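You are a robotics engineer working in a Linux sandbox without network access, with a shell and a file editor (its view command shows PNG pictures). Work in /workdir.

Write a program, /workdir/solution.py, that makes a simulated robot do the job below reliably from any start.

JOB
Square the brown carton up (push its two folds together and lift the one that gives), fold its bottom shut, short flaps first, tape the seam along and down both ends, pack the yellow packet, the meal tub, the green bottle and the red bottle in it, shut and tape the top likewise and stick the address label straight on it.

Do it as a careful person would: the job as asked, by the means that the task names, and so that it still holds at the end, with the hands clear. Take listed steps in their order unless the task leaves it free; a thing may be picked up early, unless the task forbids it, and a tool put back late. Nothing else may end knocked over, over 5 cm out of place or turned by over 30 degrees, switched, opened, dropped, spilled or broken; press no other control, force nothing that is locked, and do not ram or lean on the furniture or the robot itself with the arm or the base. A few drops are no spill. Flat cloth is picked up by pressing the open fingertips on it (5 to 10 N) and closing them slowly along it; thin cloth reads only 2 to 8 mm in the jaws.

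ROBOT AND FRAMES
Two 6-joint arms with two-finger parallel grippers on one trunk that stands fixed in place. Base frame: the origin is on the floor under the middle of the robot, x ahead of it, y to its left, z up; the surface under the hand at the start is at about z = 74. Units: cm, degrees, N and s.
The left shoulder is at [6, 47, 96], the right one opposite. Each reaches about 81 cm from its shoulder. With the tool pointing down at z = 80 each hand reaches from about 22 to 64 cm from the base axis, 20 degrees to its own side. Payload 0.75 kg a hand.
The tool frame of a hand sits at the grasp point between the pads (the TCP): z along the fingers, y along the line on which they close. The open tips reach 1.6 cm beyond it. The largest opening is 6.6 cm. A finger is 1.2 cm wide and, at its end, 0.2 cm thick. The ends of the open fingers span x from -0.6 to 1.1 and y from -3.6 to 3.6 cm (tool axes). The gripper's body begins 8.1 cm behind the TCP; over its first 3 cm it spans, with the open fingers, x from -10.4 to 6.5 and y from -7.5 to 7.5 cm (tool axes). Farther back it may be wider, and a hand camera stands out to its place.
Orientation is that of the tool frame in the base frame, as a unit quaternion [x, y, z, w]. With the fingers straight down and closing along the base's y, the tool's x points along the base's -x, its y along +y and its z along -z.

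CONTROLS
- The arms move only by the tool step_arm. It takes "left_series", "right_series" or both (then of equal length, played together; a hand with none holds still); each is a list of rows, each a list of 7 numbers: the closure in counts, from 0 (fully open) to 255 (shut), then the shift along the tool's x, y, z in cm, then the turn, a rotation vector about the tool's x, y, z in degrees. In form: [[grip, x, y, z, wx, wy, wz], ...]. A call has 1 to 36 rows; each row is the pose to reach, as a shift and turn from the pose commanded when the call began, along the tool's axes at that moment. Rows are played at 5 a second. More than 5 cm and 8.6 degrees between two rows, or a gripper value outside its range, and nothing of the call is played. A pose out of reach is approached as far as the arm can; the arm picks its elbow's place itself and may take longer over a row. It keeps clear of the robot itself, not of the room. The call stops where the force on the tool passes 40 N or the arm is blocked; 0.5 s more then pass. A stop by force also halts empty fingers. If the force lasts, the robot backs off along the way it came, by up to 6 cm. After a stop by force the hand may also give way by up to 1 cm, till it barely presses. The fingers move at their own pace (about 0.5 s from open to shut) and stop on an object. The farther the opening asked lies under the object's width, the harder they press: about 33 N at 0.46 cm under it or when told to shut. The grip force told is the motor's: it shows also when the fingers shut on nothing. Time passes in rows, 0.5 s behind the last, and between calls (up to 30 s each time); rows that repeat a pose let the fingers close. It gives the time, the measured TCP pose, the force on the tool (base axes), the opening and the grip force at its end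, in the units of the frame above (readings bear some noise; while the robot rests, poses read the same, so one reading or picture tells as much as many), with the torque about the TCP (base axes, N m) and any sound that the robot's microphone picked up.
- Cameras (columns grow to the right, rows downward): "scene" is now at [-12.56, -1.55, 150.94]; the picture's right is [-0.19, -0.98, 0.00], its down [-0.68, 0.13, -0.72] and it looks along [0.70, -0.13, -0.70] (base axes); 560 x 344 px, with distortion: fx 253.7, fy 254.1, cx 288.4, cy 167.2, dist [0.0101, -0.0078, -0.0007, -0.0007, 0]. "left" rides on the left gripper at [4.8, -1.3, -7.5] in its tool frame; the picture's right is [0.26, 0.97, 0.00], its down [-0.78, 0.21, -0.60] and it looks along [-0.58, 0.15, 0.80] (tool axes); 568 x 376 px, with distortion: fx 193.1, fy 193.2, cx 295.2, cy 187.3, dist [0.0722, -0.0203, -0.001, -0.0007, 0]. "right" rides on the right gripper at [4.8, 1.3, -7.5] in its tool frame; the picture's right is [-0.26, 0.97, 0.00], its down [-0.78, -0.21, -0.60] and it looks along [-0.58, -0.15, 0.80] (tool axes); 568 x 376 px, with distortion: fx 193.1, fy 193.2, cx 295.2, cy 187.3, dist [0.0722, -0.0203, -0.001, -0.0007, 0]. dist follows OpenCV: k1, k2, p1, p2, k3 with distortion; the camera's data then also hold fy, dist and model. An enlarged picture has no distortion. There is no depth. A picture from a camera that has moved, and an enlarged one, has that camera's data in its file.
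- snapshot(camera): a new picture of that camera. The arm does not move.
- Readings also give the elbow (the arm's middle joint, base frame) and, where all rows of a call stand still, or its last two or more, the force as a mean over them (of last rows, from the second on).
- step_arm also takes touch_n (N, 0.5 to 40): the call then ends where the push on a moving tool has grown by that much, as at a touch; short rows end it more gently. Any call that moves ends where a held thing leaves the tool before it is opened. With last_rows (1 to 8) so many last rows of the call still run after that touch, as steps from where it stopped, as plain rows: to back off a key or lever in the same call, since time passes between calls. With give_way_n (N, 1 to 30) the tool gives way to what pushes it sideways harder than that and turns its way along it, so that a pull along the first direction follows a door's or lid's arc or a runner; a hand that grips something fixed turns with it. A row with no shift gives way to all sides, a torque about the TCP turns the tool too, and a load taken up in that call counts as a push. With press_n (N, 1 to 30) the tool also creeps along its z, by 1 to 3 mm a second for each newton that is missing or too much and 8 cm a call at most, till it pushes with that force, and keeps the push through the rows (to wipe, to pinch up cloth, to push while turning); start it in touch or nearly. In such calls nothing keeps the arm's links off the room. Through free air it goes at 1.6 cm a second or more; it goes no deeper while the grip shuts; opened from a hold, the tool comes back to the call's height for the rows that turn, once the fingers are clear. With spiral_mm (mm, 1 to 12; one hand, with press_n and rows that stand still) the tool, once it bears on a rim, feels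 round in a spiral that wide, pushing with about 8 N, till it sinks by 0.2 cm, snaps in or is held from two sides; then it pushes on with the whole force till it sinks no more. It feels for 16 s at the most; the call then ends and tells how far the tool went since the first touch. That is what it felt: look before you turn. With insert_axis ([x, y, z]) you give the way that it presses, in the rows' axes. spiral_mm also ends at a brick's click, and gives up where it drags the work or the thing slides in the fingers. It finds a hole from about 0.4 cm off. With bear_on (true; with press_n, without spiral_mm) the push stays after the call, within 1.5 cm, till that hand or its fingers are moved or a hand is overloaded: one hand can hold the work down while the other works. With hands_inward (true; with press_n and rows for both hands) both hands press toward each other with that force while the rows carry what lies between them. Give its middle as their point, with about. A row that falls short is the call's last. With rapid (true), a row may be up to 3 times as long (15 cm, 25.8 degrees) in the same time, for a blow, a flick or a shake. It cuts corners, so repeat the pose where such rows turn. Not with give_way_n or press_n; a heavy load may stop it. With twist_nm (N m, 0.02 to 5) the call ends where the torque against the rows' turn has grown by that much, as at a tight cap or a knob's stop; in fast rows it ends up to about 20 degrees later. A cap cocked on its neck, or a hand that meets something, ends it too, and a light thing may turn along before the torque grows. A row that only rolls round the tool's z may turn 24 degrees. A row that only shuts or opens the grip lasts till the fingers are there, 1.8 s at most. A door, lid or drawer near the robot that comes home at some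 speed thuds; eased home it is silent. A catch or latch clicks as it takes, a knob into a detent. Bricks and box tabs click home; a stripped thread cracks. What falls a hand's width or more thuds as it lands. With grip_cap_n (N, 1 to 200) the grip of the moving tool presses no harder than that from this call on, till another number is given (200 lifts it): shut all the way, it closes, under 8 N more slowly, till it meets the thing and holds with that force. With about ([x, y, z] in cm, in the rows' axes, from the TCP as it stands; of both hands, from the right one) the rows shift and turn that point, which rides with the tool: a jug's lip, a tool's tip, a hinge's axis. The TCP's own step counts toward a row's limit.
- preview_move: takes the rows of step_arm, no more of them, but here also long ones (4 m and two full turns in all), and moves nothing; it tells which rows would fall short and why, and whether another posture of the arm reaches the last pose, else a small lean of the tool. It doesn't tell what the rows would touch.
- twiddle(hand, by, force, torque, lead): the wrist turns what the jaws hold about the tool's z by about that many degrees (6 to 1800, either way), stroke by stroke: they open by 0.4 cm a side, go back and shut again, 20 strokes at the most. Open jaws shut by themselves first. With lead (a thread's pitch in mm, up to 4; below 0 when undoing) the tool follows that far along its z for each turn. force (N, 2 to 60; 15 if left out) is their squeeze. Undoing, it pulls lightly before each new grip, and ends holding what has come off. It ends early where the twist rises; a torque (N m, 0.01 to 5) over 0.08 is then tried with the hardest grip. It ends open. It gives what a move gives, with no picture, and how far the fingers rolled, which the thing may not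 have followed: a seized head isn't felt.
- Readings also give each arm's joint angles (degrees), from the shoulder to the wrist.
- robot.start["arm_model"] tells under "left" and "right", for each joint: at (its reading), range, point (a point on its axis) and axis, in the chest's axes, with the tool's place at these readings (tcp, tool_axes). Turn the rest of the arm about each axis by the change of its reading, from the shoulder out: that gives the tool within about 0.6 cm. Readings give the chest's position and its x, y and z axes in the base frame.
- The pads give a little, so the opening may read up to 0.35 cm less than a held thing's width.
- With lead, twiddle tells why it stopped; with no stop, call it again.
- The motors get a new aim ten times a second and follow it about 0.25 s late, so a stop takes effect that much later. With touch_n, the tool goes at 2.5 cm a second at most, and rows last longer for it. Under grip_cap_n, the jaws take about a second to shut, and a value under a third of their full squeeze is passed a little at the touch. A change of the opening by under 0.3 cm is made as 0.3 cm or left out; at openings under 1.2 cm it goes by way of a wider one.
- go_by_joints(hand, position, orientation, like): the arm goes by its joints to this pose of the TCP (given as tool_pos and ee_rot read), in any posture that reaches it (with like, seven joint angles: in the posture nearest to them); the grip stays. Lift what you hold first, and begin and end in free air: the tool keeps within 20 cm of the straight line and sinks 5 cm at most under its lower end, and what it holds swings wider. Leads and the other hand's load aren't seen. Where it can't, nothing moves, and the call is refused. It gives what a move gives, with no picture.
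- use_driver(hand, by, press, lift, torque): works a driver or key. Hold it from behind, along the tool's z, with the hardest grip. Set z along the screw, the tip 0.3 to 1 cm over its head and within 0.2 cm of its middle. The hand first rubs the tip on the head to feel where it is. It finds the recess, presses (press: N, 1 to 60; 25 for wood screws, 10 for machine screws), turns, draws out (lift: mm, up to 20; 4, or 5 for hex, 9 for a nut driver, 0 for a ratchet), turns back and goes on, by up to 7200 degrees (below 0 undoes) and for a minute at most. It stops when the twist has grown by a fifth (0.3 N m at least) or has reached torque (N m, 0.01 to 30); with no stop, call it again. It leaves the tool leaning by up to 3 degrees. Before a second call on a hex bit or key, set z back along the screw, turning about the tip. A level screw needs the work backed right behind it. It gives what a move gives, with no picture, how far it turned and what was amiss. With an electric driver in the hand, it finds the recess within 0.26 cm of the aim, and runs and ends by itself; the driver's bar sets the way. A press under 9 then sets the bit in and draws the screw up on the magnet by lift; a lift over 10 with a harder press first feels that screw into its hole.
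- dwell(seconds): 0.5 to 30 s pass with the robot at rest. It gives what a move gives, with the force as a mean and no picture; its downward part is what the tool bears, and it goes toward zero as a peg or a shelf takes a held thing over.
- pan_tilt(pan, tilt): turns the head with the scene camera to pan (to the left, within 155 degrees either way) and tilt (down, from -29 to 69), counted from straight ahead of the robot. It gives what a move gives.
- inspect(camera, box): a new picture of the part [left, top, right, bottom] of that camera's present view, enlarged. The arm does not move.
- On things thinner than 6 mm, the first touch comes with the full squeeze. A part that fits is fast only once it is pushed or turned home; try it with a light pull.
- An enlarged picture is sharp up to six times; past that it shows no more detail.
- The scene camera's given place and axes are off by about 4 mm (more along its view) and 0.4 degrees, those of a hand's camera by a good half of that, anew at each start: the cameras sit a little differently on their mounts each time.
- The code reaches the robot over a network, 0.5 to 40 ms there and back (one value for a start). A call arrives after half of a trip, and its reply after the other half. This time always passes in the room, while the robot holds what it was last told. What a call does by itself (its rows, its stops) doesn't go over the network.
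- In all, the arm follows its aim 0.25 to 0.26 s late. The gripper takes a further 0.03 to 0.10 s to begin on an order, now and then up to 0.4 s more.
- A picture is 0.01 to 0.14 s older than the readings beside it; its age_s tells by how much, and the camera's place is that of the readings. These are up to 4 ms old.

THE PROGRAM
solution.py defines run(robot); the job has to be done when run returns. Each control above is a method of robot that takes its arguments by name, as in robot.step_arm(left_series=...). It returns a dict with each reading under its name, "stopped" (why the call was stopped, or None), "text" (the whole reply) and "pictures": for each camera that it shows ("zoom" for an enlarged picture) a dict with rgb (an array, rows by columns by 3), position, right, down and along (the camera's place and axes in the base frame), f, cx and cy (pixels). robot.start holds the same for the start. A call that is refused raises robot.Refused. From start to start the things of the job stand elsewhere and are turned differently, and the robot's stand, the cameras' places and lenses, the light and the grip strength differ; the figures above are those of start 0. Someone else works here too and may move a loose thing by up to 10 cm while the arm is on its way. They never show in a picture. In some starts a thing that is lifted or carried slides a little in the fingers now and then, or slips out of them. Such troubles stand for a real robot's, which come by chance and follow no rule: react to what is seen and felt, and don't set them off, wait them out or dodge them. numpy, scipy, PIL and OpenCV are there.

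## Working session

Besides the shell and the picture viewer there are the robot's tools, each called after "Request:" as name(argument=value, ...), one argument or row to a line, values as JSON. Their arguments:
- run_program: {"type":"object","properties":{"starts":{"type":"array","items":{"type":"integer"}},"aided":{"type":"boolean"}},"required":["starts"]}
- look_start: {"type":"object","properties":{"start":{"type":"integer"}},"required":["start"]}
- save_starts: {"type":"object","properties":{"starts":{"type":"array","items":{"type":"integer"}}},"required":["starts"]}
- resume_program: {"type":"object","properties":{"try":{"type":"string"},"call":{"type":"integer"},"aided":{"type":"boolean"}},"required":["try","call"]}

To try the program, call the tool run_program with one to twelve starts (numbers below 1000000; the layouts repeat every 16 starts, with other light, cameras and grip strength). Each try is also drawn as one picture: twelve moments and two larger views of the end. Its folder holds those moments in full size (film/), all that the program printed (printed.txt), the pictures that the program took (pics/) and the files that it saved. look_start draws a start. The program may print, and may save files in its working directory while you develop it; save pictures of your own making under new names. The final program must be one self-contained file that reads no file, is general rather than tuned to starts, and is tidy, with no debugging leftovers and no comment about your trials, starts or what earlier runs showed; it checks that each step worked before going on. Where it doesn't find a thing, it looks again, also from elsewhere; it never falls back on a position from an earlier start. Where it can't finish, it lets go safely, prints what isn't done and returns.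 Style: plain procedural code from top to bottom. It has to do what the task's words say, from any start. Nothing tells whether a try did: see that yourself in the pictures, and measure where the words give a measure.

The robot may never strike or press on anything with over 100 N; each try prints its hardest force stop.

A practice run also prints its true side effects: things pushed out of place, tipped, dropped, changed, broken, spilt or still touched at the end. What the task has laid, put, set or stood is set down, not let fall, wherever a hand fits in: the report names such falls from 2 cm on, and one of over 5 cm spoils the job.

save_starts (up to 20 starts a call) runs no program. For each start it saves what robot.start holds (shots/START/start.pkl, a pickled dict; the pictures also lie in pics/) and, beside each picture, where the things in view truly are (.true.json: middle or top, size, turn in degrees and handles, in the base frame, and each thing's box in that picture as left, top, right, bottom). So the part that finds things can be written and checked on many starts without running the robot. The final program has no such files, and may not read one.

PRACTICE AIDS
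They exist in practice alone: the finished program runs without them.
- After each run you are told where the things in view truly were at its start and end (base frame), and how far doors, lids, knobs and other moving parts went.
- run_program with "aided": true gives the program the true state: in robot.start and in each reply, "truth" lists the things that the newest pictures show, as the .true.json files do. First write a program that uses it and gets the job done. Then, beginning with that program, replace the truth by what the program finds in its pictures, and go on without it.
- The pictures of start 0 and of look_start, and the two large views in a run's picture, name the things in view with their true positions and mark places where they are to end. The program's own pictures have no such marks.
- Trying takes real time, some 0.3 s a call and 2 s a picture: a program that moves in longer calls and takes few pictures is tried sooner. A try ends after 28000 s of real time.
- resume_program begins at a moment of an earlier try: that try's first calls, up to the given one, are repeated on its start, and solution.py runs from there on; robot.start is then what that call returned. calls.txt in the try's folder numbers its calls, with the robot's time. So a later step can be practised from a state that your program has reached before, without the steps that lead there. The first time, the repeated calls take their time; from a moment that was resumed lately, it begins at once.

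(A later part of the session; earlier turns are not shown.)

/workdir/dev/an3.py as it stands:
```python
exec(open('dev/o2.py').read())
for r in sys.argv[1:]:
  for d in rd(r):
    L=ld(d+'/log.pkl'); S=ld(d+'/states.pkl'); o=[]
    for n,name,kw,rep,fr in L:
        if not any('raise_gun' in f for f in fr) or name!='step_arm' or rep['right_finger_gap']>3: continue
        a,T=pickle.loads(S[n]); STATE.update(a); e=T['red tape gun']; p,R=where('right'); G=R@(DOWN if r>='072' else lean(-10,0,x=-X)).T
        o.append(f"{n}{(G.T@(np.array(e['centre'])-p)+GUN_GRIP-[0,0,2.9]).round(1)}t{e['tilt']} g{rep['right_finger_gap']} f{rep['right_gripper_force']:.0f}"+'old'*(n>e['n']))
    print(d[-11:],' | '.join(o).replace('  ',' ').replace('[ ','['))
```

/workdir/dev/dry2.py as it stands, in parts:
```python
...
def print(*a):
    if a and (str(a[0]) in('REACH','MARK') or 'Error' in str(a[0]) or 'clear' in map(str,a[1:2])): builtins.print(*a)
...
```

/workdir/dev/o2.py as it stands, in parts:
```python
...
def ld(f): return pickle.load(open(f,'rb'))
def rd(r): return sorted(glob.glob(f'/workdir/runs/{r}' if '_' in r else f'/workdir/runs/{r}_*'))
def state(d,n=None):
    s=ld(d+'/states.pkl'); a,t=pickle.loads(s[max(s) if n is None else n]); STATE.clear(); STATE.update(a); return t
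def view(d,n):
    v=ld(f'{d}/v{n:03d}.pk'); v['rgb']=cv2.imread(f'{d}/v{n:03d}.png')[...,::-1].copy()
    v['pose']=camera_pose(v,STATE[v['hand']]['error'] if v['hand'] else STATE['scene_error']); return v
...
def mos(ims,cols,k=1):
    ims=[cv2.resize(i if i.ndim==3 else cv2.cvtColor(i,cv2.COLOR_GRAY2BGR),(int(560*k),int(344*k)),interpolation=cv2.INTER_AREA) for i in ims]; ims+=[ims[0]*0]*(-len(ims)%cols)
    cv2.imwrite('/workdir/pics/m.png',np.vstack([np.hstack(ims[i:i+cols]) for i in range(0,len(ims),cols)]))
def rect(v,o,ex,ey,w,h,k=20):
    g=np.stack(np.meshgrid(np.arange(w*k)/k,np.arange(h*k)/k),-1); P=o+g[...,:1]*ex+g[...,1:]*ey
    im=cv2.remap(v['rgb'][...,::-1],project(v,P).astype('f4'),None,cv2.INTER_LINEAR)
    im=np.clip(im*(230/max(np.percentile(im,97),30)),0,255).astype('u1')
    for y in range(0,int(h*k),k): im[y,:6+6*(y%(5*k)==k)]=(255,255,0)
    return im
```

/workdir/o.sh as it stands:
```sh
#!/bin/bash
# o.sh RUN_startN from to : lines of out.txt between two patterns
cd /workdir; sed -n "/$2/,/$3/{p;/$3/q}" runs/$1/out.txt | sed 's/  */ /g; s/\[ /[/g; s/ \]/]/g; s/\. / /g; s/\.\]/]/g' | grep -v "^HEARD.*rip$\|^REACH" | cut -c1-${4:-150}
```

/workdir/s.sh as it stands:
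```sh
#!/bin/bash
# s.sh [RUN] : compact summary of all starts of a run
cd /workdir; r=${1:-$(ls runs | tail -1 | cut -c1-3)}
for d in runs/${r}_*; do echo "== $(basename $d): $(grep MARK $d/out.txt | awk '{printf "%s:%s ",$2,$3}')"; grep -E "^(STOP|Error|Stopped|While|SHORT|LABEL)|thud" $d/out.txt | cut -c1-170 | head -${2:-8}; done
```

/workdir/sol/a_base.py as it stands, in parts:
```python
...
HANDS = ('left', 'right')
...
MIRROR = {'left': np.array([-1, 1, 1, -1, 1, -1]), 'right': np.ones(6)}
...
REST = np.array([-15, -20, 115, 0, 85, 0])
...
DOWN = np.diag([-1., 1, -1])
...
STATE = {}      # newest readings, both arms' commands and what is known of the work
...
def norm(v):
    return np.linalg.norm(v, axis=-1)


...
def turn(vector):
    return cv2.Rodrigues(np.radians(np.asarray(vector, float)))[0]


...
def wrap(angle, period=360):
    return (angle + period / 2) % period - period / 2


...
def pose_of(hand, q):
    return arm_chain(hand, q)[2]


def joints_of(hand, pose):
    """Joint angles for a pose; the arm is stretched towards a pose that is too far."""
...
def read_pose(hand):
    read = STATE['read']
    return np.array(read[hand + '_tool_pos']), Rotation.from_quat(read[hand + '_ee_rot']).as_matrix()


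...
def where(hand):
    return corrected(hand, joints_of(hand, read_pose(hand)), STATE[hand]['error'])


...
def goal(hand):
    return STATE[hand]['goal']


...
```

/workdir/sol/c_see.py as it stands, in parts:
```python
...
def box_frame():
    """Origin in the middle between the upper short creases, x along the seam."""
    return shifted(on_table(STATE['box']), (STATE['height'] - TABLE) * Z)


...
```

```bash
cd /workdir && ./s.sh | sed 's/calibrate.*erect_carton//'
```

```text
== 076_start10: :109 creased:129 shut:169 gun:180 FAILED:194 
Stopped: the tape parted too early. Not done: shutting and taping the bottom, turning the carton over, packing, shutting and taping the top, sticking the label on.
== 076_start11: :109 creased:128 shut:168 gun:180 taped:207 seal:212 turn_over:226 spread:242 packed:326 pack:341 creased:361 shut:401 gun:413 FAILED:426 
Stopped: the tape parted too early. Not done: shutting and taping the top, sticking the label on.
== 076_start14: :108 creased:128 FAILED:149 
SHORT 98 ['erect_carton:848', 'stand_up:811', 'send_rows:221']  row 4 (row 4: the arm would meet the robot's body; short by 2.0 cm and 0.0 degrees)
SHORT 99 ['erect_carton:848', 'stand_up:812', 'settle:286', 'send_rows:221']  row 1 (row 1: the arm would meet the robot's body; short by 2.0 cm and 0.0 degrees)
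Stopped: the short flaps do not go down. Not done: shutting and taping the bottom, turning the carton over, packing, shutting and taping the top, sticking the label on.
== 076_start15: :108 creased:127 shut:167 gun:179 taped:206 seal:211 turn_over:225 spread:241 packed:338 pack:353 creased:373 shut:413 gun:423 FAILED:436 
Stopped: the tape parted too early. Not done: shutting and taping the top, sticking the label on.
== 076_start7: :109 creased:129 shut:169 gun:181 taped:208 seal:213 turn_over:227 spread:243 packed:324 pack:339 creased:359 shut:399 gun:411 taped:438 seal:443 stick_label:469 
LABEL [0.2 3.4 0. ] 0 0
== 076_start9: :108 creased:127 shut:167 gun:179 FAILED:185 
Stopped: the tape did not stick. Not done: shutting and taping the bottom, turning the carton over, packing, shutting and taping the top, sticking the label on.
STOP 187 ['let_go:1504', 'lay_gun:1042', 'send_rows:221'] row 26 (right hand): the force on the tool passed its limit at 40 N (the readin
```

```bash
cd /workdir && for s in 10 11 15 7; do echo == $s; grep -E "^\(-12.5, -(1.6|3.9), 54|NOTE gun|NOTE tint" runs/076_start$s/out.txt | cut -d')' -f2 | tr -s ' ' | sed 's/box \[[^]]*\]//; s/\[ /[/g'; done; echo == 9; grep -A8 "NOTE gun" runs/076_start9/out.txt | cut -d')' -f2| tr -s ' ' | cut -c1-140; ./o.sh 076_start14 "MARK erect" "Stopped" | head -12
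```

```text
== 10
NOTE gun 180 [0.03 -0.19 0.4 -0.38] 0.97
 193 rol [-11.7 0.5 0.6] phi 60 inh [0.3 -1. -0.1] t 94  F [-9 -5 -2] T 1.08 g 2.3 
 194 rol [-10.6 0.1 -1.1] phi 63 inh [0.4 -1.4 -0.1] t 94  F [-6 1 2] T 1.17 g 2.43 
== 11
NOTE gun 180 [-0.34 -0.07 0.76 1.29] 0.92
 192 rol [-10.6 0.3 0.8] phi 62 inh [1.5 -1. -0.3] t 90  F [-7 -5 -1] T 0.93 g 2.44 rip
 193 rol [-9.7 0. -0.9] phi 65 inh [1.6 -1.4 -0.4] t 90  F [-4 0 2] T 1.04 g 2.59 rip
NOTE tint 208 [11 11 11 11 11 11 11 11 12 12 12]
NOTE tint 208 [13 14 13]
NOTE tint 210 [19 22 23]
NOTE gun 413 [-1.4 -0.28 1.01 -0.3 ] 0.94
 425 rol [-9.2 0.2 2. ] phi 64 inh [2.7 1.3 -1.6] t 95  F [-3 -4 1] T 0.03 g 2.41 
 426 rol [-8.1 0.3 1.5] phi 68 inh [2.7 1.5 -1.8] t 96  F [-2 -3 8] T -0.7 g 2.44 
== 15
NOTE gun 179 [-0.01 0.19 0.45 0.94] 0.98
 191 rol [-11.3 0.4 0.3] phi 61 inh [1.6 -0.4 0.4] t 90  F [-10 -3 -2] T 1.05 g 2.36 rip
 192 rol [-10.3 -0. -1.3] phi 64 inh [1.7 -0.9 0.4] t 90  F [-6 2 0] T 1.15 g 2.51 rip
NOTE tint 207 [10 10 11 11 11 12 11 11 11 12 12]
NOTE tint 207 [14 14 14]
NOTE tint 209 [21 19 5]
NOTE gun 423 [0.32 0.15 0.48 0. ] 0.97
 435 rol [-11.1 0.8 0.1] phi 61 inh [1.4 -0.4 0.2] t 91  F [-8 -4 0] T 0.97 g 2.38 rip
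 436 rol [-10.1 -0. -1.6] phi 64 inh [1.6 -0.8 0.1] t 91  F [-6 0 1] T 1.14 g 2.5 rip, snap, rip
== 7
NOTE gun 181 [-0.18 0.01 0.58 0.83] 0.94
 193 rol [-11.5 0.6 0.1] phi 60 inh [1. -0.2 0.1] t 92  F [-8 -4 -4] T 1.11 g 2.32 rip
 194 rol [-10.6 -0. -1.6] phi 62 inh [1.1 -0.6 0.1] t 91  F [-6 2 3] T 1.21 g 2.44 rip
NOTE tint 209 [11 11 12 11 12 12 12 12 12 12 12]
NOTE tint 209 [13 13 13]
NOTE tint 211 [20 21 20]
NOTE gun 411 [-0.61 0.06 0.75 0.33] 0.97
 423 rol [-11.3 0.6 0.1] phi 60 inh [1.2 -0.4 -0.2] t 93  F [-8 -5 0] T 1.04 g 2.36 rip
 424 rol [-10.5 0.2 -1.5] phi 63 inh [1.4 -0.7 -0.2] t 93  F [-6 1 1] T 1.3 g 2.46 rip
NOTE tint 439 [11 11 11 11 12 12 12 12 12 12 12]
NOTE tint 439 [13 13 15]
NOTE tint 441 [19 19 19]
== 9
NOTE gun 179 [-0.63 -0.1 0.42 0.76] 0.97
NOTE 179 rol [ 16. -14.5 -2.2] phi 11 inh [ 1.1 0.7 -0.9] t 95 box [0.5 0. 0.3] F [-10 -1 -4] T 0.06 g 2.18 
MARK gun 179 357.3
 181 rol [10.4 -0.3 -3.5] phi 4 inh [ 0.9 1.2 -0.8] t 95 box [0.5 0. 0.3] F [16 5 -7] T -1.04 g 2.29 
 182 rol [ 9.8 -0.2 0.5] phi 2 inh [ 0.9 1.5 -0.8] t 95 box [0.5 0. 0.3] F [ 5 0 -10] T -0.89 g 2.33 
 184 rol [ 9.4 -0.1 -3.6] phi 1 inh [ 1.1 1.5 -0.8] t 95 box [0.5 0. 0.3] F [13 4 -7] T -1.04 g 2.38 
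 185 rol [ 8.8 -0. 0.4] phi 0 inh [ 1.1 1.7 -0.8] t 95 box [0.5 0.1 0.3] F [ 7 -1 -10] T -1.06 g 2.42 
Stopped: the tape did not stick. Not done: shutting and taping the bottom, turning the carton over, packing, shutting and taping the top, st
MARK FAILED 185 371.4
MARK erect_carton 108 239.8
see [44.3 -10.4 -5.5 -1.4][6 2 3 1] err[-0.3 0 0.5] 118 ton [45.5, -2.8, 86.9] y174 t90
see [43.9 -10 -3.9 -0.3][19 2 22 2] err[-0.2 -0.1 0.1] 128 ton [44.7, -2.2, 86.9] y176 t90
MARK creased 128 278.5
95 131 l [37 -3.7 93] e[0.4 -0 0.5] F[1 1 6] g6.6 r [50.6 -8.8 95.7] e[0.3 -0.8 2.7] F[3 1 7] g0.0
 131 lb=64 lw=87 rb=98 ton [45.0, -2.2, 86.9] y176 t90
see [43.4 -10.7 -6.8 1.6][34 2 35 0] err[-0.3 -0.1 -0.8] 135 ton [44.8, -3.0, 86.9] y174 t90
95 138 l [36.7 -3.9 92.8] e[0.3 0.1 0.3] F[-2 5 4] g6.6 r [49.9 -9.6 95.6] e[0 -0.5 2.6] F[3 3 6] g0.0
 138 lb=66 lw=87 rb=101 ton [44.7, -3.1, 86.9] y174 t90
see [42.8 -11.6 -10.1 -0.4][36 2 35 0] err[-0.3 -0.1 -0.1] 142 ton [44.4, -3.9, 86.9] y170 t90
95 145 l [36.6 -4.6 93] e[0.3 -0.1 0.4] F[0 -2 5] g6.6 r [49.4 -10.7 95.6] e[0 -0.4 2.6] F[3 3 6] g0.0
 145 lb=65 lw=88 rb=98 ton [44.4, -3.9, 86.9] y170 t90
```

```bash
cd /workdir && cat > dev/t1.py <<'E'
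exec(open('dev/o2.py').read())
import re
for d in rd('076')+rd('074'):
    t=open(d+'/out.txt').read().splitlines()
    for i,l in enumerate(t):
        if l.startswith('95 '):
            n=int(l.split()[1]); o=[]
            for m in (n,n+1):
                T=state(d,m); q=joints_of('right',read_pose('right')); k='brown carton left '+('top' if n>300 else 'bottom')+' flap'
                o.append(f"{(STATE['right']['sent']-q).round(1)} {T[k]['now']:.0f} lw{T['brown carton left wall']['now']:.1f}")
            print(d[-11:],n,*o,'before',state(d,n-3)['brown carton left wall']['now'])
print(q)
E
python3 dev/t1.py | tr -s ' '; python3 - <<'E'
exec(open('/workdir/dev/o2.py').read())
d=rd('074_start14')[0]; im=cv2.imread(d+'/v133.png'); cv2.imwrite('/workdir/pics/m.png',cv2.resize(np.clip(im[40:260,150:450]*1.6,0,255).astype('u1'),None,fx=3,fy=3,interpolation=cv2.INTER_CUBIC))
E
```

```text
076_start10 132 [-0.2 0.5 0.8 0.5 -0.2 -0.5] 93 lw87.4 [-0.6 -0.7 0.3 0.6 0.4 -0.2] 98 lw90.0 before 88.9
076_start11 131 [ 0. 0.6 0.9 -0.5 -0.3 -0.1] 85 lw87.9 [-0.4 -0.9 0.9 -0.5 0.2 -0.1] 89 lw90.4 before 88.7
076_start11 364 [ 0.1 0.5 1.1 -0.5 -0.3 0.2] 92 lw88.3 [-0.4 -0.7 1.1 -0.7 0. 0.2] 93 lw88.3 before 88.3
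076_start14 131 [ 2.4 4.3 -0. -0.5 -3.2 1.7] 65 lw87.5 [ 1.8 2.7 0.8 -0.6 -3.6 1.6] 68 lw90.6 before 89.2
076_start14 138 [ 2.2 4.3 -0.1 -0.8 -3.2 1.9] 66 lw87.4 [ 1.9 2.6 1.2 -1. -4.1 1.8] 68 lw91.1 before 87.9
076_start14 145 [ 2.2 4.2 0.4 -1.1 -3.7 2.1] 65 lw88.2 [ 1.9 2.9 0.8 -1. -3.8 2.1] 68 lw91.9 before 89.7
076_start15 130 [-0.1 0.1 0.9 -0.2 -0.3 -0.4] 90 lw88.2 [-0.5 -1.5 2.3 -0.3 -0.9 -0.5] 94 lw90.7 before 88.5
076_start15 376 [ 0.3 -0. 1.1 0.8 -1. -0.3] 95 lw88.3 [-0.5 -1.3 1. 1.1 -0. -0.4] 96 lw88.3 before 88.3
/076_start7 132 [-0. 1.1 0.1 -0.2 -0. -0.3] 82 lw89.8 [-0.5 -0.7 0.9 -0.3 -0.1 -0.4] 87 lw92.4 before 90.0
/076_start7 362 [ 0.2 1. 0.5 -0.2 -0.3 -0.2] 92 lw88.4 [-0.4 -0.4 0.7 -0.5 -0. -0.1] 92 lw88.4 before 88.4
/076_start9 130 [-0.2 0.9 0.4 -0.2 -0. -0.2] 84 lw88.0 [-0.4 -0.8 1. -0.6 -0.1 0.1] 89 lw90.9 before 89.0
074_start12 131 [ 1.3 2.2 0.7 -0.4 -1.6 0.2] 76 lw87.4 [ 0.5 0.5 0.8 -0.4 -1.2 0.3] 86 lw88.0 before 87.7
074_start14 131 [ 2.6 4.3 -0.7 -0.7 -3.3 1.4] 68 lw87.4 [ 1.9 2.9 -0.3 -0.8 -3.2 1.6] 72 lw88.1 before 88.5
/074_start4 131 [ 0.5 0.3 1.6 -0.3 -1. -0.5] 81 lw87.7 [-0.2 -0.9 1.1 -0.3 -0. -0.4] 89 lw88.5 before 88.4
/074_start4 362 [ 1.1 0.4 1.3 0. -0.5 -0.2] 97 lw87.4 [ 0. -1.1 1.9 0.1 -0.3 -0.5] 98 lw87.4 before 87.4
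/074_start8 132 [ 1.5 3.5 -0.9 -0.5 -1.6 0.8] 75 lw91.0 [ 0.6 1.9 -0.7 -0.3 -1.1 0.4] 84 lw91.4 before 92.0
/074_start8 357 [ 2. 3.8 -1.4 -0.3 -1.6 1. ] 91 lw89.3 [ 1. 2.4 -1. -0.3 -1.2 0.9] 91 lw89.3 before 89.3
/074_start9 130 [ 0.5 0.9 0.4 -0.5 -0.2 -0. ] 85 lw87.7 [-0.3 -0.6 0.6 -0.2 0.3 -0.3] 90 lw88.3 before 88.3
[ 39.29 39.52 54.53 11.3 73.02 -47.95]
```

View /workdir/pics/m.png

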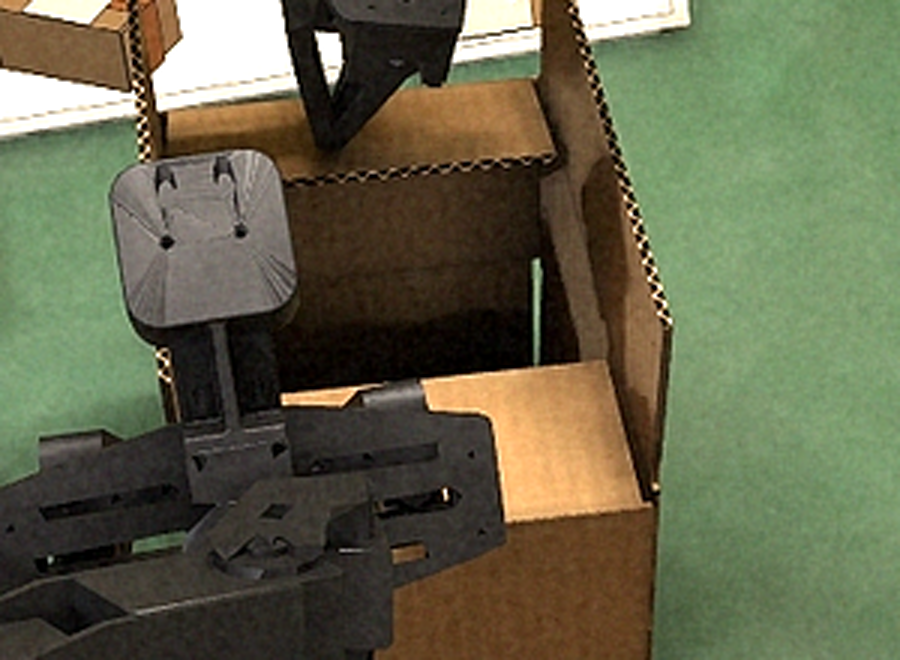

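```bash
cd /workdir && cat > dev/t1.py <<'E'
exec(open('dev/o2.py').read())
for d in rd('076')+rd('074'):
    L=ld(d+'/log.pkl'); S=ld(d+'/states.pkl'); o={h:[] for h in HANDS}
    for n,name,kw,rep,fr in L:
        if name!='step_arm' or not any(f.startswith('rest') for f in fr): continue
        a,T=pickle.loads(S[n]); STATE.update(a)
        for h in HANDS:
            if norm(goal(h)[0]-pose_of(h,REST*MIRROR[h])[0])<.1: o[h].append((n,(read_pose(h)[0]-pose_of(h,STATE[h]['sent'])[0]).round(1)))
    pick=lambda h,n:min(o[h],key=lambda e:abs(e[0]-n))[1]
    print(d[-11:],'R',pick('right',92),pick('right',108),pick('right',999),'L',pick('left',999),[e[0] for e in L if 'out of reach' in e[3]['text']])
L=ld(rd('076_start14')[0]+'/log.pkl'); print(L[97][3]['text'][:400]); print([k for k in L[97][3]])
E
python3 dev/t1.py | tr -s ' '
```

```text
076_start10 R [ 0. 0.4 -0.2] [-0.2 0.3 -0. ] [ 0.1 0.3 -0.2] L [-0.8 -0.1 -0.5] []
076_start11 R [ 0.4 0.1 -0.5] [ 0.4 0.2 -0.3] [ 0. 0.3 -0.4] L [-0.1 -0.2 -0.3] []
076_start14 R [ 0.1 0.2 -0.3] [ 0.4 -2. 2.7] [ 0.7 -2. 2.7] L [-0.1 -0.2 -0.1] [98, 99]
076_start15 R [ 0.2 0.2 -0.4] [ 0.1 0.2 -0.3] [0.1 0.1 0.1] L [-0.2 -0.2 -0.4] []
/076_start7 R [ 0.2 0.2 -0.4] [-0.1 0.1 -0.4] [-0.6 0.3 -0.7] L [-0.2 -0.2 -0.2] []
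/076_start9 R [ 0.3 0.2 -0.4] [ 0.2 0.1 -0.4] [-0.1 0.1 -0.1] L [-0.3 -0.3 -0.8] []
074_start12 R [ 0.3 0.2 -0.6] [ 0.3 -0.6 0.8] [ 0.5 -0.7 0.9] L [-0.4 -0.1 -0.1] [98, 99]
074_start14 R [ 0.3 0.2 -0.3] [ 0.1 -2.3 2.6] [-0.1 0.2 -0.4] L [-0.4 -0.3 -0.8] [98, 99]
/074_start4 R [ 0.3 0.1 -0.5] [ 0.1 -0.1 -0.5] [-0.4 0.4 -0.6] L [-0.1 -0. -0.1] []
/074_start8 R [ 0.2 0.2 -0.3] [ 0.1 -1.3 1.2] [-0.3 -1. 1.2] L [-0.1 -0.2 -0.2] [99, 100]
/074_start9 R [ 0.3 0.1 -0.4] [ 0.1 0. -0.4] [-0.3 0. -0.1] L [-0.1 -0.2 -0.6] []
t: 218.8
left_tool_pos: [30.77, 52.93, 103.58]
left_ee_rot: [-0.174, 0.983, -0.053, 0.021]
left_force: [0.0, -1.1, -1.3]
left_wrist_torque: [0.03, -0.01, 0.0]
left_finger_gap: 6.6
left_gripper_force: 0.1
left_joint angles: [-18.4, -20.7, 0.0, 115.9, 6.4, 83.3, 1.0]
left_elbow: [1.22, 45.4, 126.21]
right_tool_pos: [27.02, -19.52, 90.65]
right_ee_rot: [-0.505, 0.516, -0.482, 0.497]
right_force: [2.2
['stopped', 'text', 't', 'left_tool_pos', 'left_ee_rot', 'left_force', 'left_wrist_torque', 'left_finger_gap', 'left_gripper_force', 'left_joint angles', 'left_elbow', 'right_tool_pos', 'right_ee_rot', 'right_force', 'right_wrist_torque', 'right_finger_gap', 'right_gripper_force', 'right_joint angles', 'right_elbow', 'right hand out of reach, approached as far as the arm can', "left joints allow a turn about the tool's z of", "right joints allow a turn about the tool's z of", 'chest position', 'chest axes', 'head pan, tilt', 'truth']
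```

```bash
cd /workdir && f() { sed -n "/NOTE gun $2/,/Stopped/p" runs/076_start$1/out.txt | grep -v "^HEARD.*rip$\|MARK\|Stopped" | cut -d')' -f2 | tr -s ' ' | sed 's/\[ /[/g'; }; f 10 180; f 11 413;  f 15 423 | head -3; grep -h "hover.*tape gun" runs/076*/out.txt | tr -s ' '; python3 dev/an3.py 076 | sed -E 's/ g2\.[0-9]+//g' | cut -c1-220
```

```text
NOTE gun 180 [0.03 -0.19 0.4 -0.38] 0.97
NOTE 180 rol [16.3 -14.1 -2.8] phi 12 inh [-0. -0.8 -0.2] t 93 box [-0.7 -0.2 0.4] F [-12 -2 -4] T 0.07 g 2.19 
 182 rol [10.3 -0.4 -4.1] phi 4 inh [0.3 -0.4 -0.2] t 95 box [-0.7 -0.2 0.4] F [17 4 -6] T -1.05 g 2.34 rip
 183 rol [9.8 -0.3 -0.1] phi 2 inh [0.3 -0.2 -0.3] t 95 box [-0.7 -0.2 0.4] F [7 0 -10] T -0.93 g 2.36 rip, rip
 184 rol [10.2 -0. 1.7] phi 9 inh [0.4 -0.4 -0.3] t 95 box [-0.7 -0.2 0.4] F [17 5 -3] T -0.4 g 2.28 
 185 rol [9.7 0.2 2.6] phi 8 inh [0.5 -0.7 -0.3] t 95 box [-0.7 -0.2 0.4] F [5 1 -8] T -0.08 g 2.2 
 186 rol [2.7 -0.1 2.6] phi 9 inh [0.7 -0.9 -0.3] t 95 box [-0.7 -0.2 0.4] F [8 3 6] T -0.07 g 2.17 
HEARD 189 snap
 189 rol [-3.3 -0.2 2.5] phi 11 inh [0.7 -0.9 -0.3] t 96 box [-0.7 -0.2 0.4] F [6 3 6] T -0.07 g 2.17 snap
 190 rol [-9.5 0. 2.5] phi 13 inh [0.6 -1. -0.3] t 96 box [-0.7 -0.2 0.4] F [6 3 6] T -0.17 g 2.17 
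 191 rol [-14.7 -0.5 0.7] phi 15 inh [0.5 -1. -0.3] t 93 box [-0.7 -0.2 0.4] F [7 4 -5] T 0.22 g 2.17 
 192 rol [-14.1 0.4 -1. ] phi 54 inh [0.1 -0.5 -0.4] t 93 box [-0.7 -0.2 0.4] F [1 0 0] T 0.29 g 2.17 
 193 rol [-11.7 0.5 0.6] phi 60 inh [0.3 -1. -0.1] t 94 box [-0.7 -0.2 0.4] F [-9 -5 -2] T 1.08 g 2.3 
 194 rol [-10.6 0.1 -1.1] phi 63 inh [0.4 -1.4 -0.1] t 94 box [-0.7 -0.2 0.4] F [-6 1 2] T 1.17 g 2.43 
NOTE gun 413 [-1.4 -0.28 1.01 -0.3 ] 0.94
NOTE 413 rol [15.7 -14.3 -2.2] phi 11 inh [1. 0.2 -1.1] t 95 box [0.6 0.3 -0.1] F [-5 -2 -6] T 0.09 g 2.18 
 415 rol [9.2 -0.5 -3.6] phi 0 inh [0.9 1.1 -1.1] t 95 box [0.6 0.3 -0.1] F [11 3 -8] T -0.75 g 2.41 rip, snap, rip
 416 rol [8.5 -0.1 0.8] phi -2 inh [0.9 1.3 -1.1] t 96 box [0.6 0.3 -0.1] F [4 -1 -10] T -0.81 g 2.48 snap, rip
 417 rol [9.4 0.1 2.4] phi 6 inh [1.1 0.9 -1.1] t 95 box [0.6 0.3 -0.1] F [11 5 -5] T -0.12 g 2.33 
 418 rol [4.8 -2.4 -0.3] phi 9 inh [0.7 2.3 -1.4] t 95 box [0.6 0.3 -0.1] F [15 3 -7] T -1.14 g 2.85 rip, rip
HEARD 419 snap
 421 rol [-0.7 -1. 0.1] phi 10 inh [1.1 2.4 -1.3] t 94 box [-4. 5.4 -19.1] F [14 2 -6] T -1.14 g 2.85 rip
 422 rol [-8.1 0.8 1.3] phi 12 inh [1.1 3.1 -0.9] t 92 box [-4. 5.5 -19.1] F [7 0 1] T -0.69 g 3.26 
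HEARD 423 snap
 423 rol [-13.3 0.6 1.1] phi 15 inh [1.7 2.4 -1.1] t 92 box [-4. 5.5 -19.1] F [9 6 -1] T -0.66 g 2.81 snap
 424 rol [-12.4 1.8 0.4] phi 55 inh [2.3 2.2 -1. ] t 94 box [-4. 5.5 -19.1] F [4 2 9] T -0.92 g 2.66 
 425 rol [-9.2 0.2 2. ] phi 64 inh [2.7 1.3 -1.6] t 95 box [-4. 5.5 -19.1] F [-3 -4 1] T 0.03 g 2.41 
 426 rol [-8.1 0.3 1.5] phi 68 inh [2.7 1.5 -1.8] t 96 box [-4. 5.5 -19.1] F [-2 -3 8] T -0.7 g 2.44 
NOTE gun 423 [0.32 0.15 0.48 0. ] 0.97
NOTE 423 rol [15.9 -14.3 -3.1] phi 11 inh [-0.1 0.9 -0.1] t 92 box [0.8 -0.3 0.4] F [-10 -2 -2] T 0.04 g 2.19 
 425 rol [9.4 -0.4 -3.9] phi 1 inh [-0.3 1.5 -0.1] t 92 box [0.8 -0.3 0.4] F [13 4 -8] T -0.86 g 2.39 rip
hover 48 tape gun [ 52.5 -42. 10.3] err [1.1 0.1] 0
hover 173 tape gun [ 48.9 -65.2 -5.9] err [1.1 0.1] 1
hover 48 tape gun [ 50.8 -42.6 10.4] err [-0.6 -0.5] 0
hover 172 tape gun [ 48.3 -65.6 -7.6] err [-0.9 -0.4] -1
hover 405 tape gun [ 49. -64.8 -7.8] err [-0.8 -0.4] -1
hover 48 tape gun [ 51.1 -42.2 9.8] err [-0.3 -0.1] 0
hover 159 tape gun [ 48.4 -65.9 -7.8] err [-0.3 -0.1] -1
hover 48 tape gun [ 55.6 -43.8 -3.7] err [-0.8 0.4] 0
hover 171 tape gun [ 48.3 -65.3 -7.4] err [-0.8 0.4] 1
hover 417 tape gun [ 48.8 -64.9 -7.4] err [-0.7 0.3] 1
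hover 48 tape gun [ 51.2 -42. 10.2] err [-0.2 0.1] 0
hover 173 tape gun [ 48.3 -65.5 -7.3] err [-0.1 0.1] 1
hover 403 tape gun [ 48.5 -65. -8. ] err [-0.2 0.1] 0
hover 48 tape gun [ 52.7 -42.2 35.4] err [-1.1 -0.1] 0
hover 171 tape gun [ 48.8 -65.1 -7.8] err [-1.1 -0.1] -1
076_start10 177[-1. -0.2 0.1]t0 f33 | 178[-0.8 -0.3 -0.1]t91 f33 | 179[-0.1 -0.9 -0.2]t93 f33
076_start11 177[1. 0.7 0.3]t0 f24 | 178[0.9 0.6 -1. ]t91 f24 | 179[0.2 0.4 -1. ]t92 f24 | 410[1.1 0.7 0.2]t0 f24 | 411[1.  0.6 -1.1]t92 f24 | 412[1.  0.2 -1.1]t95 f24
076_start14 
076_start15 176[1.1 -0.1 0.2]t0 f26 | 177[0.9 0.5 -0.1]t92 f26 | 178[0.1 0.8 0.1]t92 f26 | 420[0.9 -0.1 0.2]t0 f26 | 421[0.7 0.6 -0.1]t91 f26 | 422[-0.1 0.9 -0.1]t92 f26
/076_start7 178[0.5 -0.  0.3]t0 f30 | 179[0.4 0.3 -0.2]t91 f29 | 180[0.2 0.5 -0.1]t92 f29 | 408[0.6 0.1 0.3]t0 f30 | 409[0.6 0.3 -0.2]t91 f30 | 410[0.4 0.5 -0.1]t92 f30
/076_start9 176[1.4 0.4 0.3]t0 f33 | 177[1.3 0.7 -0.8]t91 f33 | 178[1.1 0.7 -0.9]t95 f33
```

```bash
cd /workdir; python3 - <<'E'
import pickle
L=pickle.load(open('/workdir/runs/076_start9/log.pkl','rb'))
print([ (e[0],e[3].get('heard')) for e in L if e[3].get('heard')])
print([e for e in L[178][3]['truth'] if 'gun' in e['name']])
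E
ls runs/076_start9/film | head -40 | tr '\n' ' '
```

```text
[(186, 'rip'), (187, 'snap')]
[{'name': 'red tape gun', 'centre': [59.6, -25.2, 103.6], 'size': [30.7, 12.5, 5.8], 'yaw': 19.0, 'tilt': 95, 'foot_top_z': [87.2, 120.1], 'handles': [[56.1, -25.7, 112.4]]}]
00_0s.png 01_22s.png 02_45s.png 03_73s.png 04_90s.png 05_111s.png 06_147s.png 07_205s.png 08_247s.png 09_308s.png 10_357s.png 11_407s.png 
```

```bash
cd /workdir && python3 - <<'E'
exec(open('/workdir/dev/o2.py').read())
ims=[cv2.imread(f'runs/076_start{s}/v{n:03d}.png') for s,n in ((9,171),(9,179),(11,180),(11,413),(10,180),(7,181))]
mos([np.clip(255*(i/255.)**.7,0,255).astype('u1') for i in ims],3,.8)
E
```

```text
(no output)
```

View /workdir/pics/m.png

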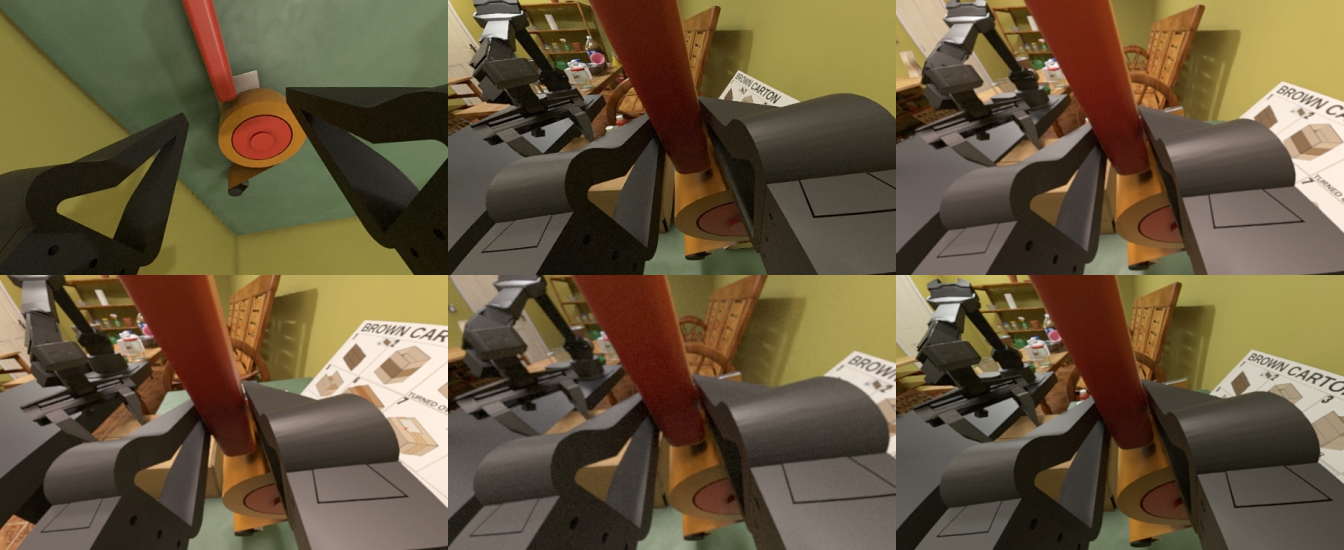

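```bash
cd /workdir && python3 - <<'E'
exec(open('/workdir/dev/o2.py').read())
ims=[]
for s,n,e in ((11,210,1),(15,209,1),(7,211,1),(7,441,1),(11,208,-1),(15,207,-1),(7,209,-1),(7,439,-1)):
    d=rd(f'076_start{s}')[0]; state(d,n); v=view(d,n); c,C=box_frame()
    ims.append(rect(v,c+C@[e*11.35,9,1],-C[:,1],-Z,18,11,14))
a=np.vstack([np.hstack(ims[:4]),np.hstack(ims[4:])])
b=cv2.imread('runs/076_start15/v209.png'); b=cv2.resize(b,(int(568*308/376),308))
cv2.imwrite('pics/m.png',np.hstack([a,b]))
E
```

```text
(no output)
```

View /workdir/pics/m.png

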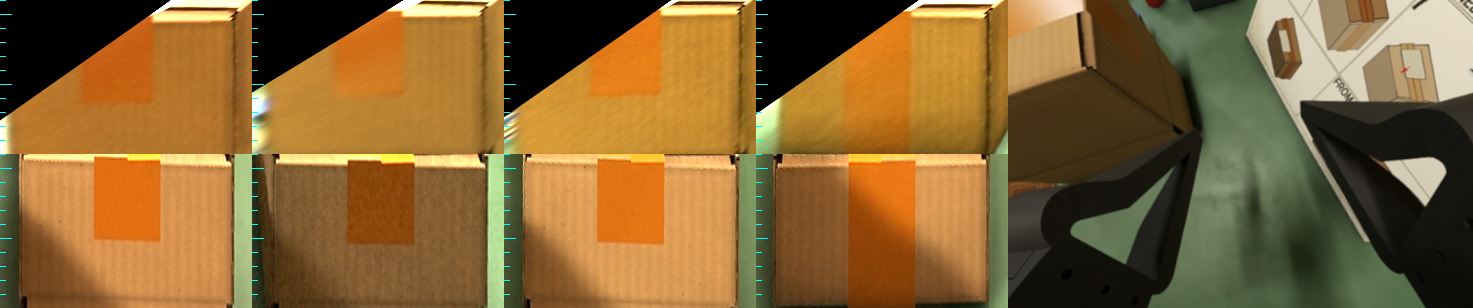

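```bash
cd /workdir && cat > dev/an4.py <<'E'
exec(open('/workdir/dev/o2.py').read())
from scipy.optimize import least_squares
def tb(T):
    w=[T[k] for k in('brown carton','brown carton back wall','brown carton left wall','brown carton right wall') if k in T]
    if len(w)<4: w=w[:2]*2
    a,b=sorted((w[:2],w[2:]),key=lambda p:-min(e['n'] for e in p))[0]
    c=(np.array(a['centre'])+b['centre'])/2; d=np.array(a['centre'])-b['centre']
    yaw=a['yaw'] if a is w[0] else np.degrees(np.arctan2(d[1],d[0])); return c+4.9*Z,turn(wrap(yaw,180)*Z)
def gun(T):
    e=T['red tape gun']; G=where('right')[1]@DOWN.T; h=np.array(e['handles'][0])-e['centre']
    def res(v):
        R=G@turn(v); return np.r_[(R@[-9.3,-1.7,0]-h)/.05,(np.degrees(np.arccos(R[2,2]))-e['tilt'])/.3,wrap(np.degrees(np.arctan2(R[1,0],R[0,0]))-e['yaw'])/.3*norm(R[:2,0]),v/[4,10,15]]
    v=least_squares(res,[0,0,0]).x; return np.array(e['centre']),G@turn(v),v
if __name__=='__main__':
  for r in sys.argv[1:]:
   for d in rd(r):
    L=ld(d+'/log.pkl'); S=ld(d+'/states.pkl'); k=0
    for n,name,kw,rep,fr in L:
        if any('raise_gun' in f for f in fr): k=0
        if not any('roll_tape' in f for f in fr): continue
        a,T=pickle.loads(S[n]); STATE.update(a); c,C=tb(T); p,R,v=gun(T); k+=1
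        if k==1: print('\n'+d[-11:],n,'v',v.round(),end=' ')
        if k in(1,2,3,4,5,9,10): print(str((C.T@(p+R@[14.2,-5.05,0]-c)).round(1))+''.join(w.strip()[:1] for w in (rep.get('heard') or '').split(',')),end=' ')
E
python3 dev/an4.py 076 074 071_start5 | tr -s ' ' | sed 's/\[ /[/g; s/\. / /g'
```

```text
076_start10 182 v [2 5 7.] [12.5 1.3 -4.8]r [12.6 1.4 -0.9]rr [12.2 1.7 1 ] [10.5 1.9 1.9] [2.5 1.7 1.7] [-13.7 2.6 -1.4] [-12.6 2.2 -1.4] 
076_start11 182 v [-1 2 11.] [12.7 0.5 -4.2]r [12.5 1 0 ]rr [8.4 1.6 1.7]r [2.7 0.3 1.7]rr [-3.3 -0.1 1.7]r [-12.5 0.1 -2.5]r [-12.4 0 -5.3]r 
076_start11 415 v [1 4 11.] [12.6 1.5 -5 ]rsr [12.4 2 -0.9]sr [11.9 2 1.1] [12.7 0.3 -0.6]rr [13 1 -0.4]r [0.6 -1.2 4.2] [1.6 -0.3 4.7] 
076_start15 181 v [-1 3 9.] [12.5 0.4 -4.5]r [12.6 0.5 -0.1]rr [8.9 1 1.8] [2.9 0.6 1.8]rrr [-3.2 0.5 1.7]r [-12.5 0.3 -2.2]r [-12.7 0 -5.1]r 
076_start15 425 v [-1 3 9.] [12.4 0.6 -4.2]r [12.7 1 -0.2]rr [9.1 1.7 1.8] [3.1 0.8 1.8]rr [-2.9 0.2 1.7]r [-12.5 1 -2.2]r [-12.5 0.4 -5 ]rsr 
/076_start7 183 v [-2 2 7.] [12.6 0.1 -4 ]r [12.6 0.5 0.3]rr [9.7 1.2 1.7]r [3.1 0.2 1.7]rr [-3.1 0.5 1.7]r [-12.6 0.8 -1.7]r [-12.5 0 -4.5]r 
/076_start7 413 v [-1 2 7.] [12.6 0.5 -4.2]r [12.6 1 -0.3]rr [9.6 1.8 1.8] [3.3 1.1 1.8]rr [-2.7 1.2 1.8]r [-12.6 1.6 -2.1]r [-12.5 1.1 -4.8]r 
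/076_start9 181 v [-0 5 6.] [12.8 1.5 -4.6] [12.8 1.6 -0.7] [12.6 1.7 -5.2] [12.7 1.7 -1.3] 
074_start12 180 v [-2 4 10.] [12.8 0.7 -4 ]r [12.6 1 -0 ]r [8.8 0.7 1.8] [2.9 0.2 1.8]rrr [-3.2 -0.5 1.7]r [-12.6 -1.2 -1.9]r [-12.6 -1.2 -4.4] 
074_start14 181 v [-2 6 8.] [12.8 -4 -3.6] [13 -4.4 -0.2] [12.7 -4.6 -4.9] [12.9 -4 -0.8] 
/074_start4 180 v [-0 2 7.] [12.7 0.3 -3.9]r [12.7 0.3 -0.1]rr [9.5 1.1 1.8] [3 0.1 1.7]rrr [-2.9 0.4 1.7]r [-12.5 0.7 -1.7]r [-12.7 0.1 -4.3]r 
/074_start4 411 v [-1 3 7.] [12.5 0.4 -3.9]r [12.6 1 0.4]rr [9.3 0.8 1.8] [3.5 0.3 1.7]rrr [-2.9 0.5 1.8]r [-12.5 0.8 -2.2]r [-12.5 0.5 -4.5]r 
/074_start8 181 v [-2 3 7.] [12.5 0.4 -3.6]r [11.8 1.5 1.1]rr [9.6 0.6 1.8] [2.9 -0 1.7]rrr [-3.3 -0.1 1.7]r [-12.6 0.1 -1.1]r [-12.5 -0.4 -3.8]r 
/074_start8 405 v [-0 2 8.] [12.5 0.6 -3.3]r [11.5 1.9 1.4]r [8.8 0.8 2 ] [3 0.4 1.7]rrr [-3.3 0.4 1.6]r [-12.5 1.2 -1.2]r [-12.4 1 -3.5]r 
/074_start9 179 v [1 -1 8.] [12.7 1.2 -4.8]r [12.7 1.3 -0.9]rr [11.9 1.3 1.2] [12.6 -0.5 -0.9]rr [15.1 -1.1 -2.4] [6.9 -1.7 1.7] [8 -1.7 1.7] 
/071_start5 173 v [-1 12 8.] [12.5 -0.2 -3.8]r [12.2 1.1 0.9]rrr [9.1 1.1 1.7] [2.7 0.5 1.7]rrr [-3.3 0.8 1.7]rr [-12.5 0.9 -0.6]r [-12.5 0.5 -3.5]rr 
/071_start5 413 v [-1 12 8.] [12.6 0.4 -3.9]r [12.7 0.9 -0.1]rr [9.4 1.5 1.7] [3.1 0.8 1.7]rrr [-3.3 0.9 1.7]r [-12.4 0.8 -1.2]r [-12.5 0.3 -4.2]r 
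```

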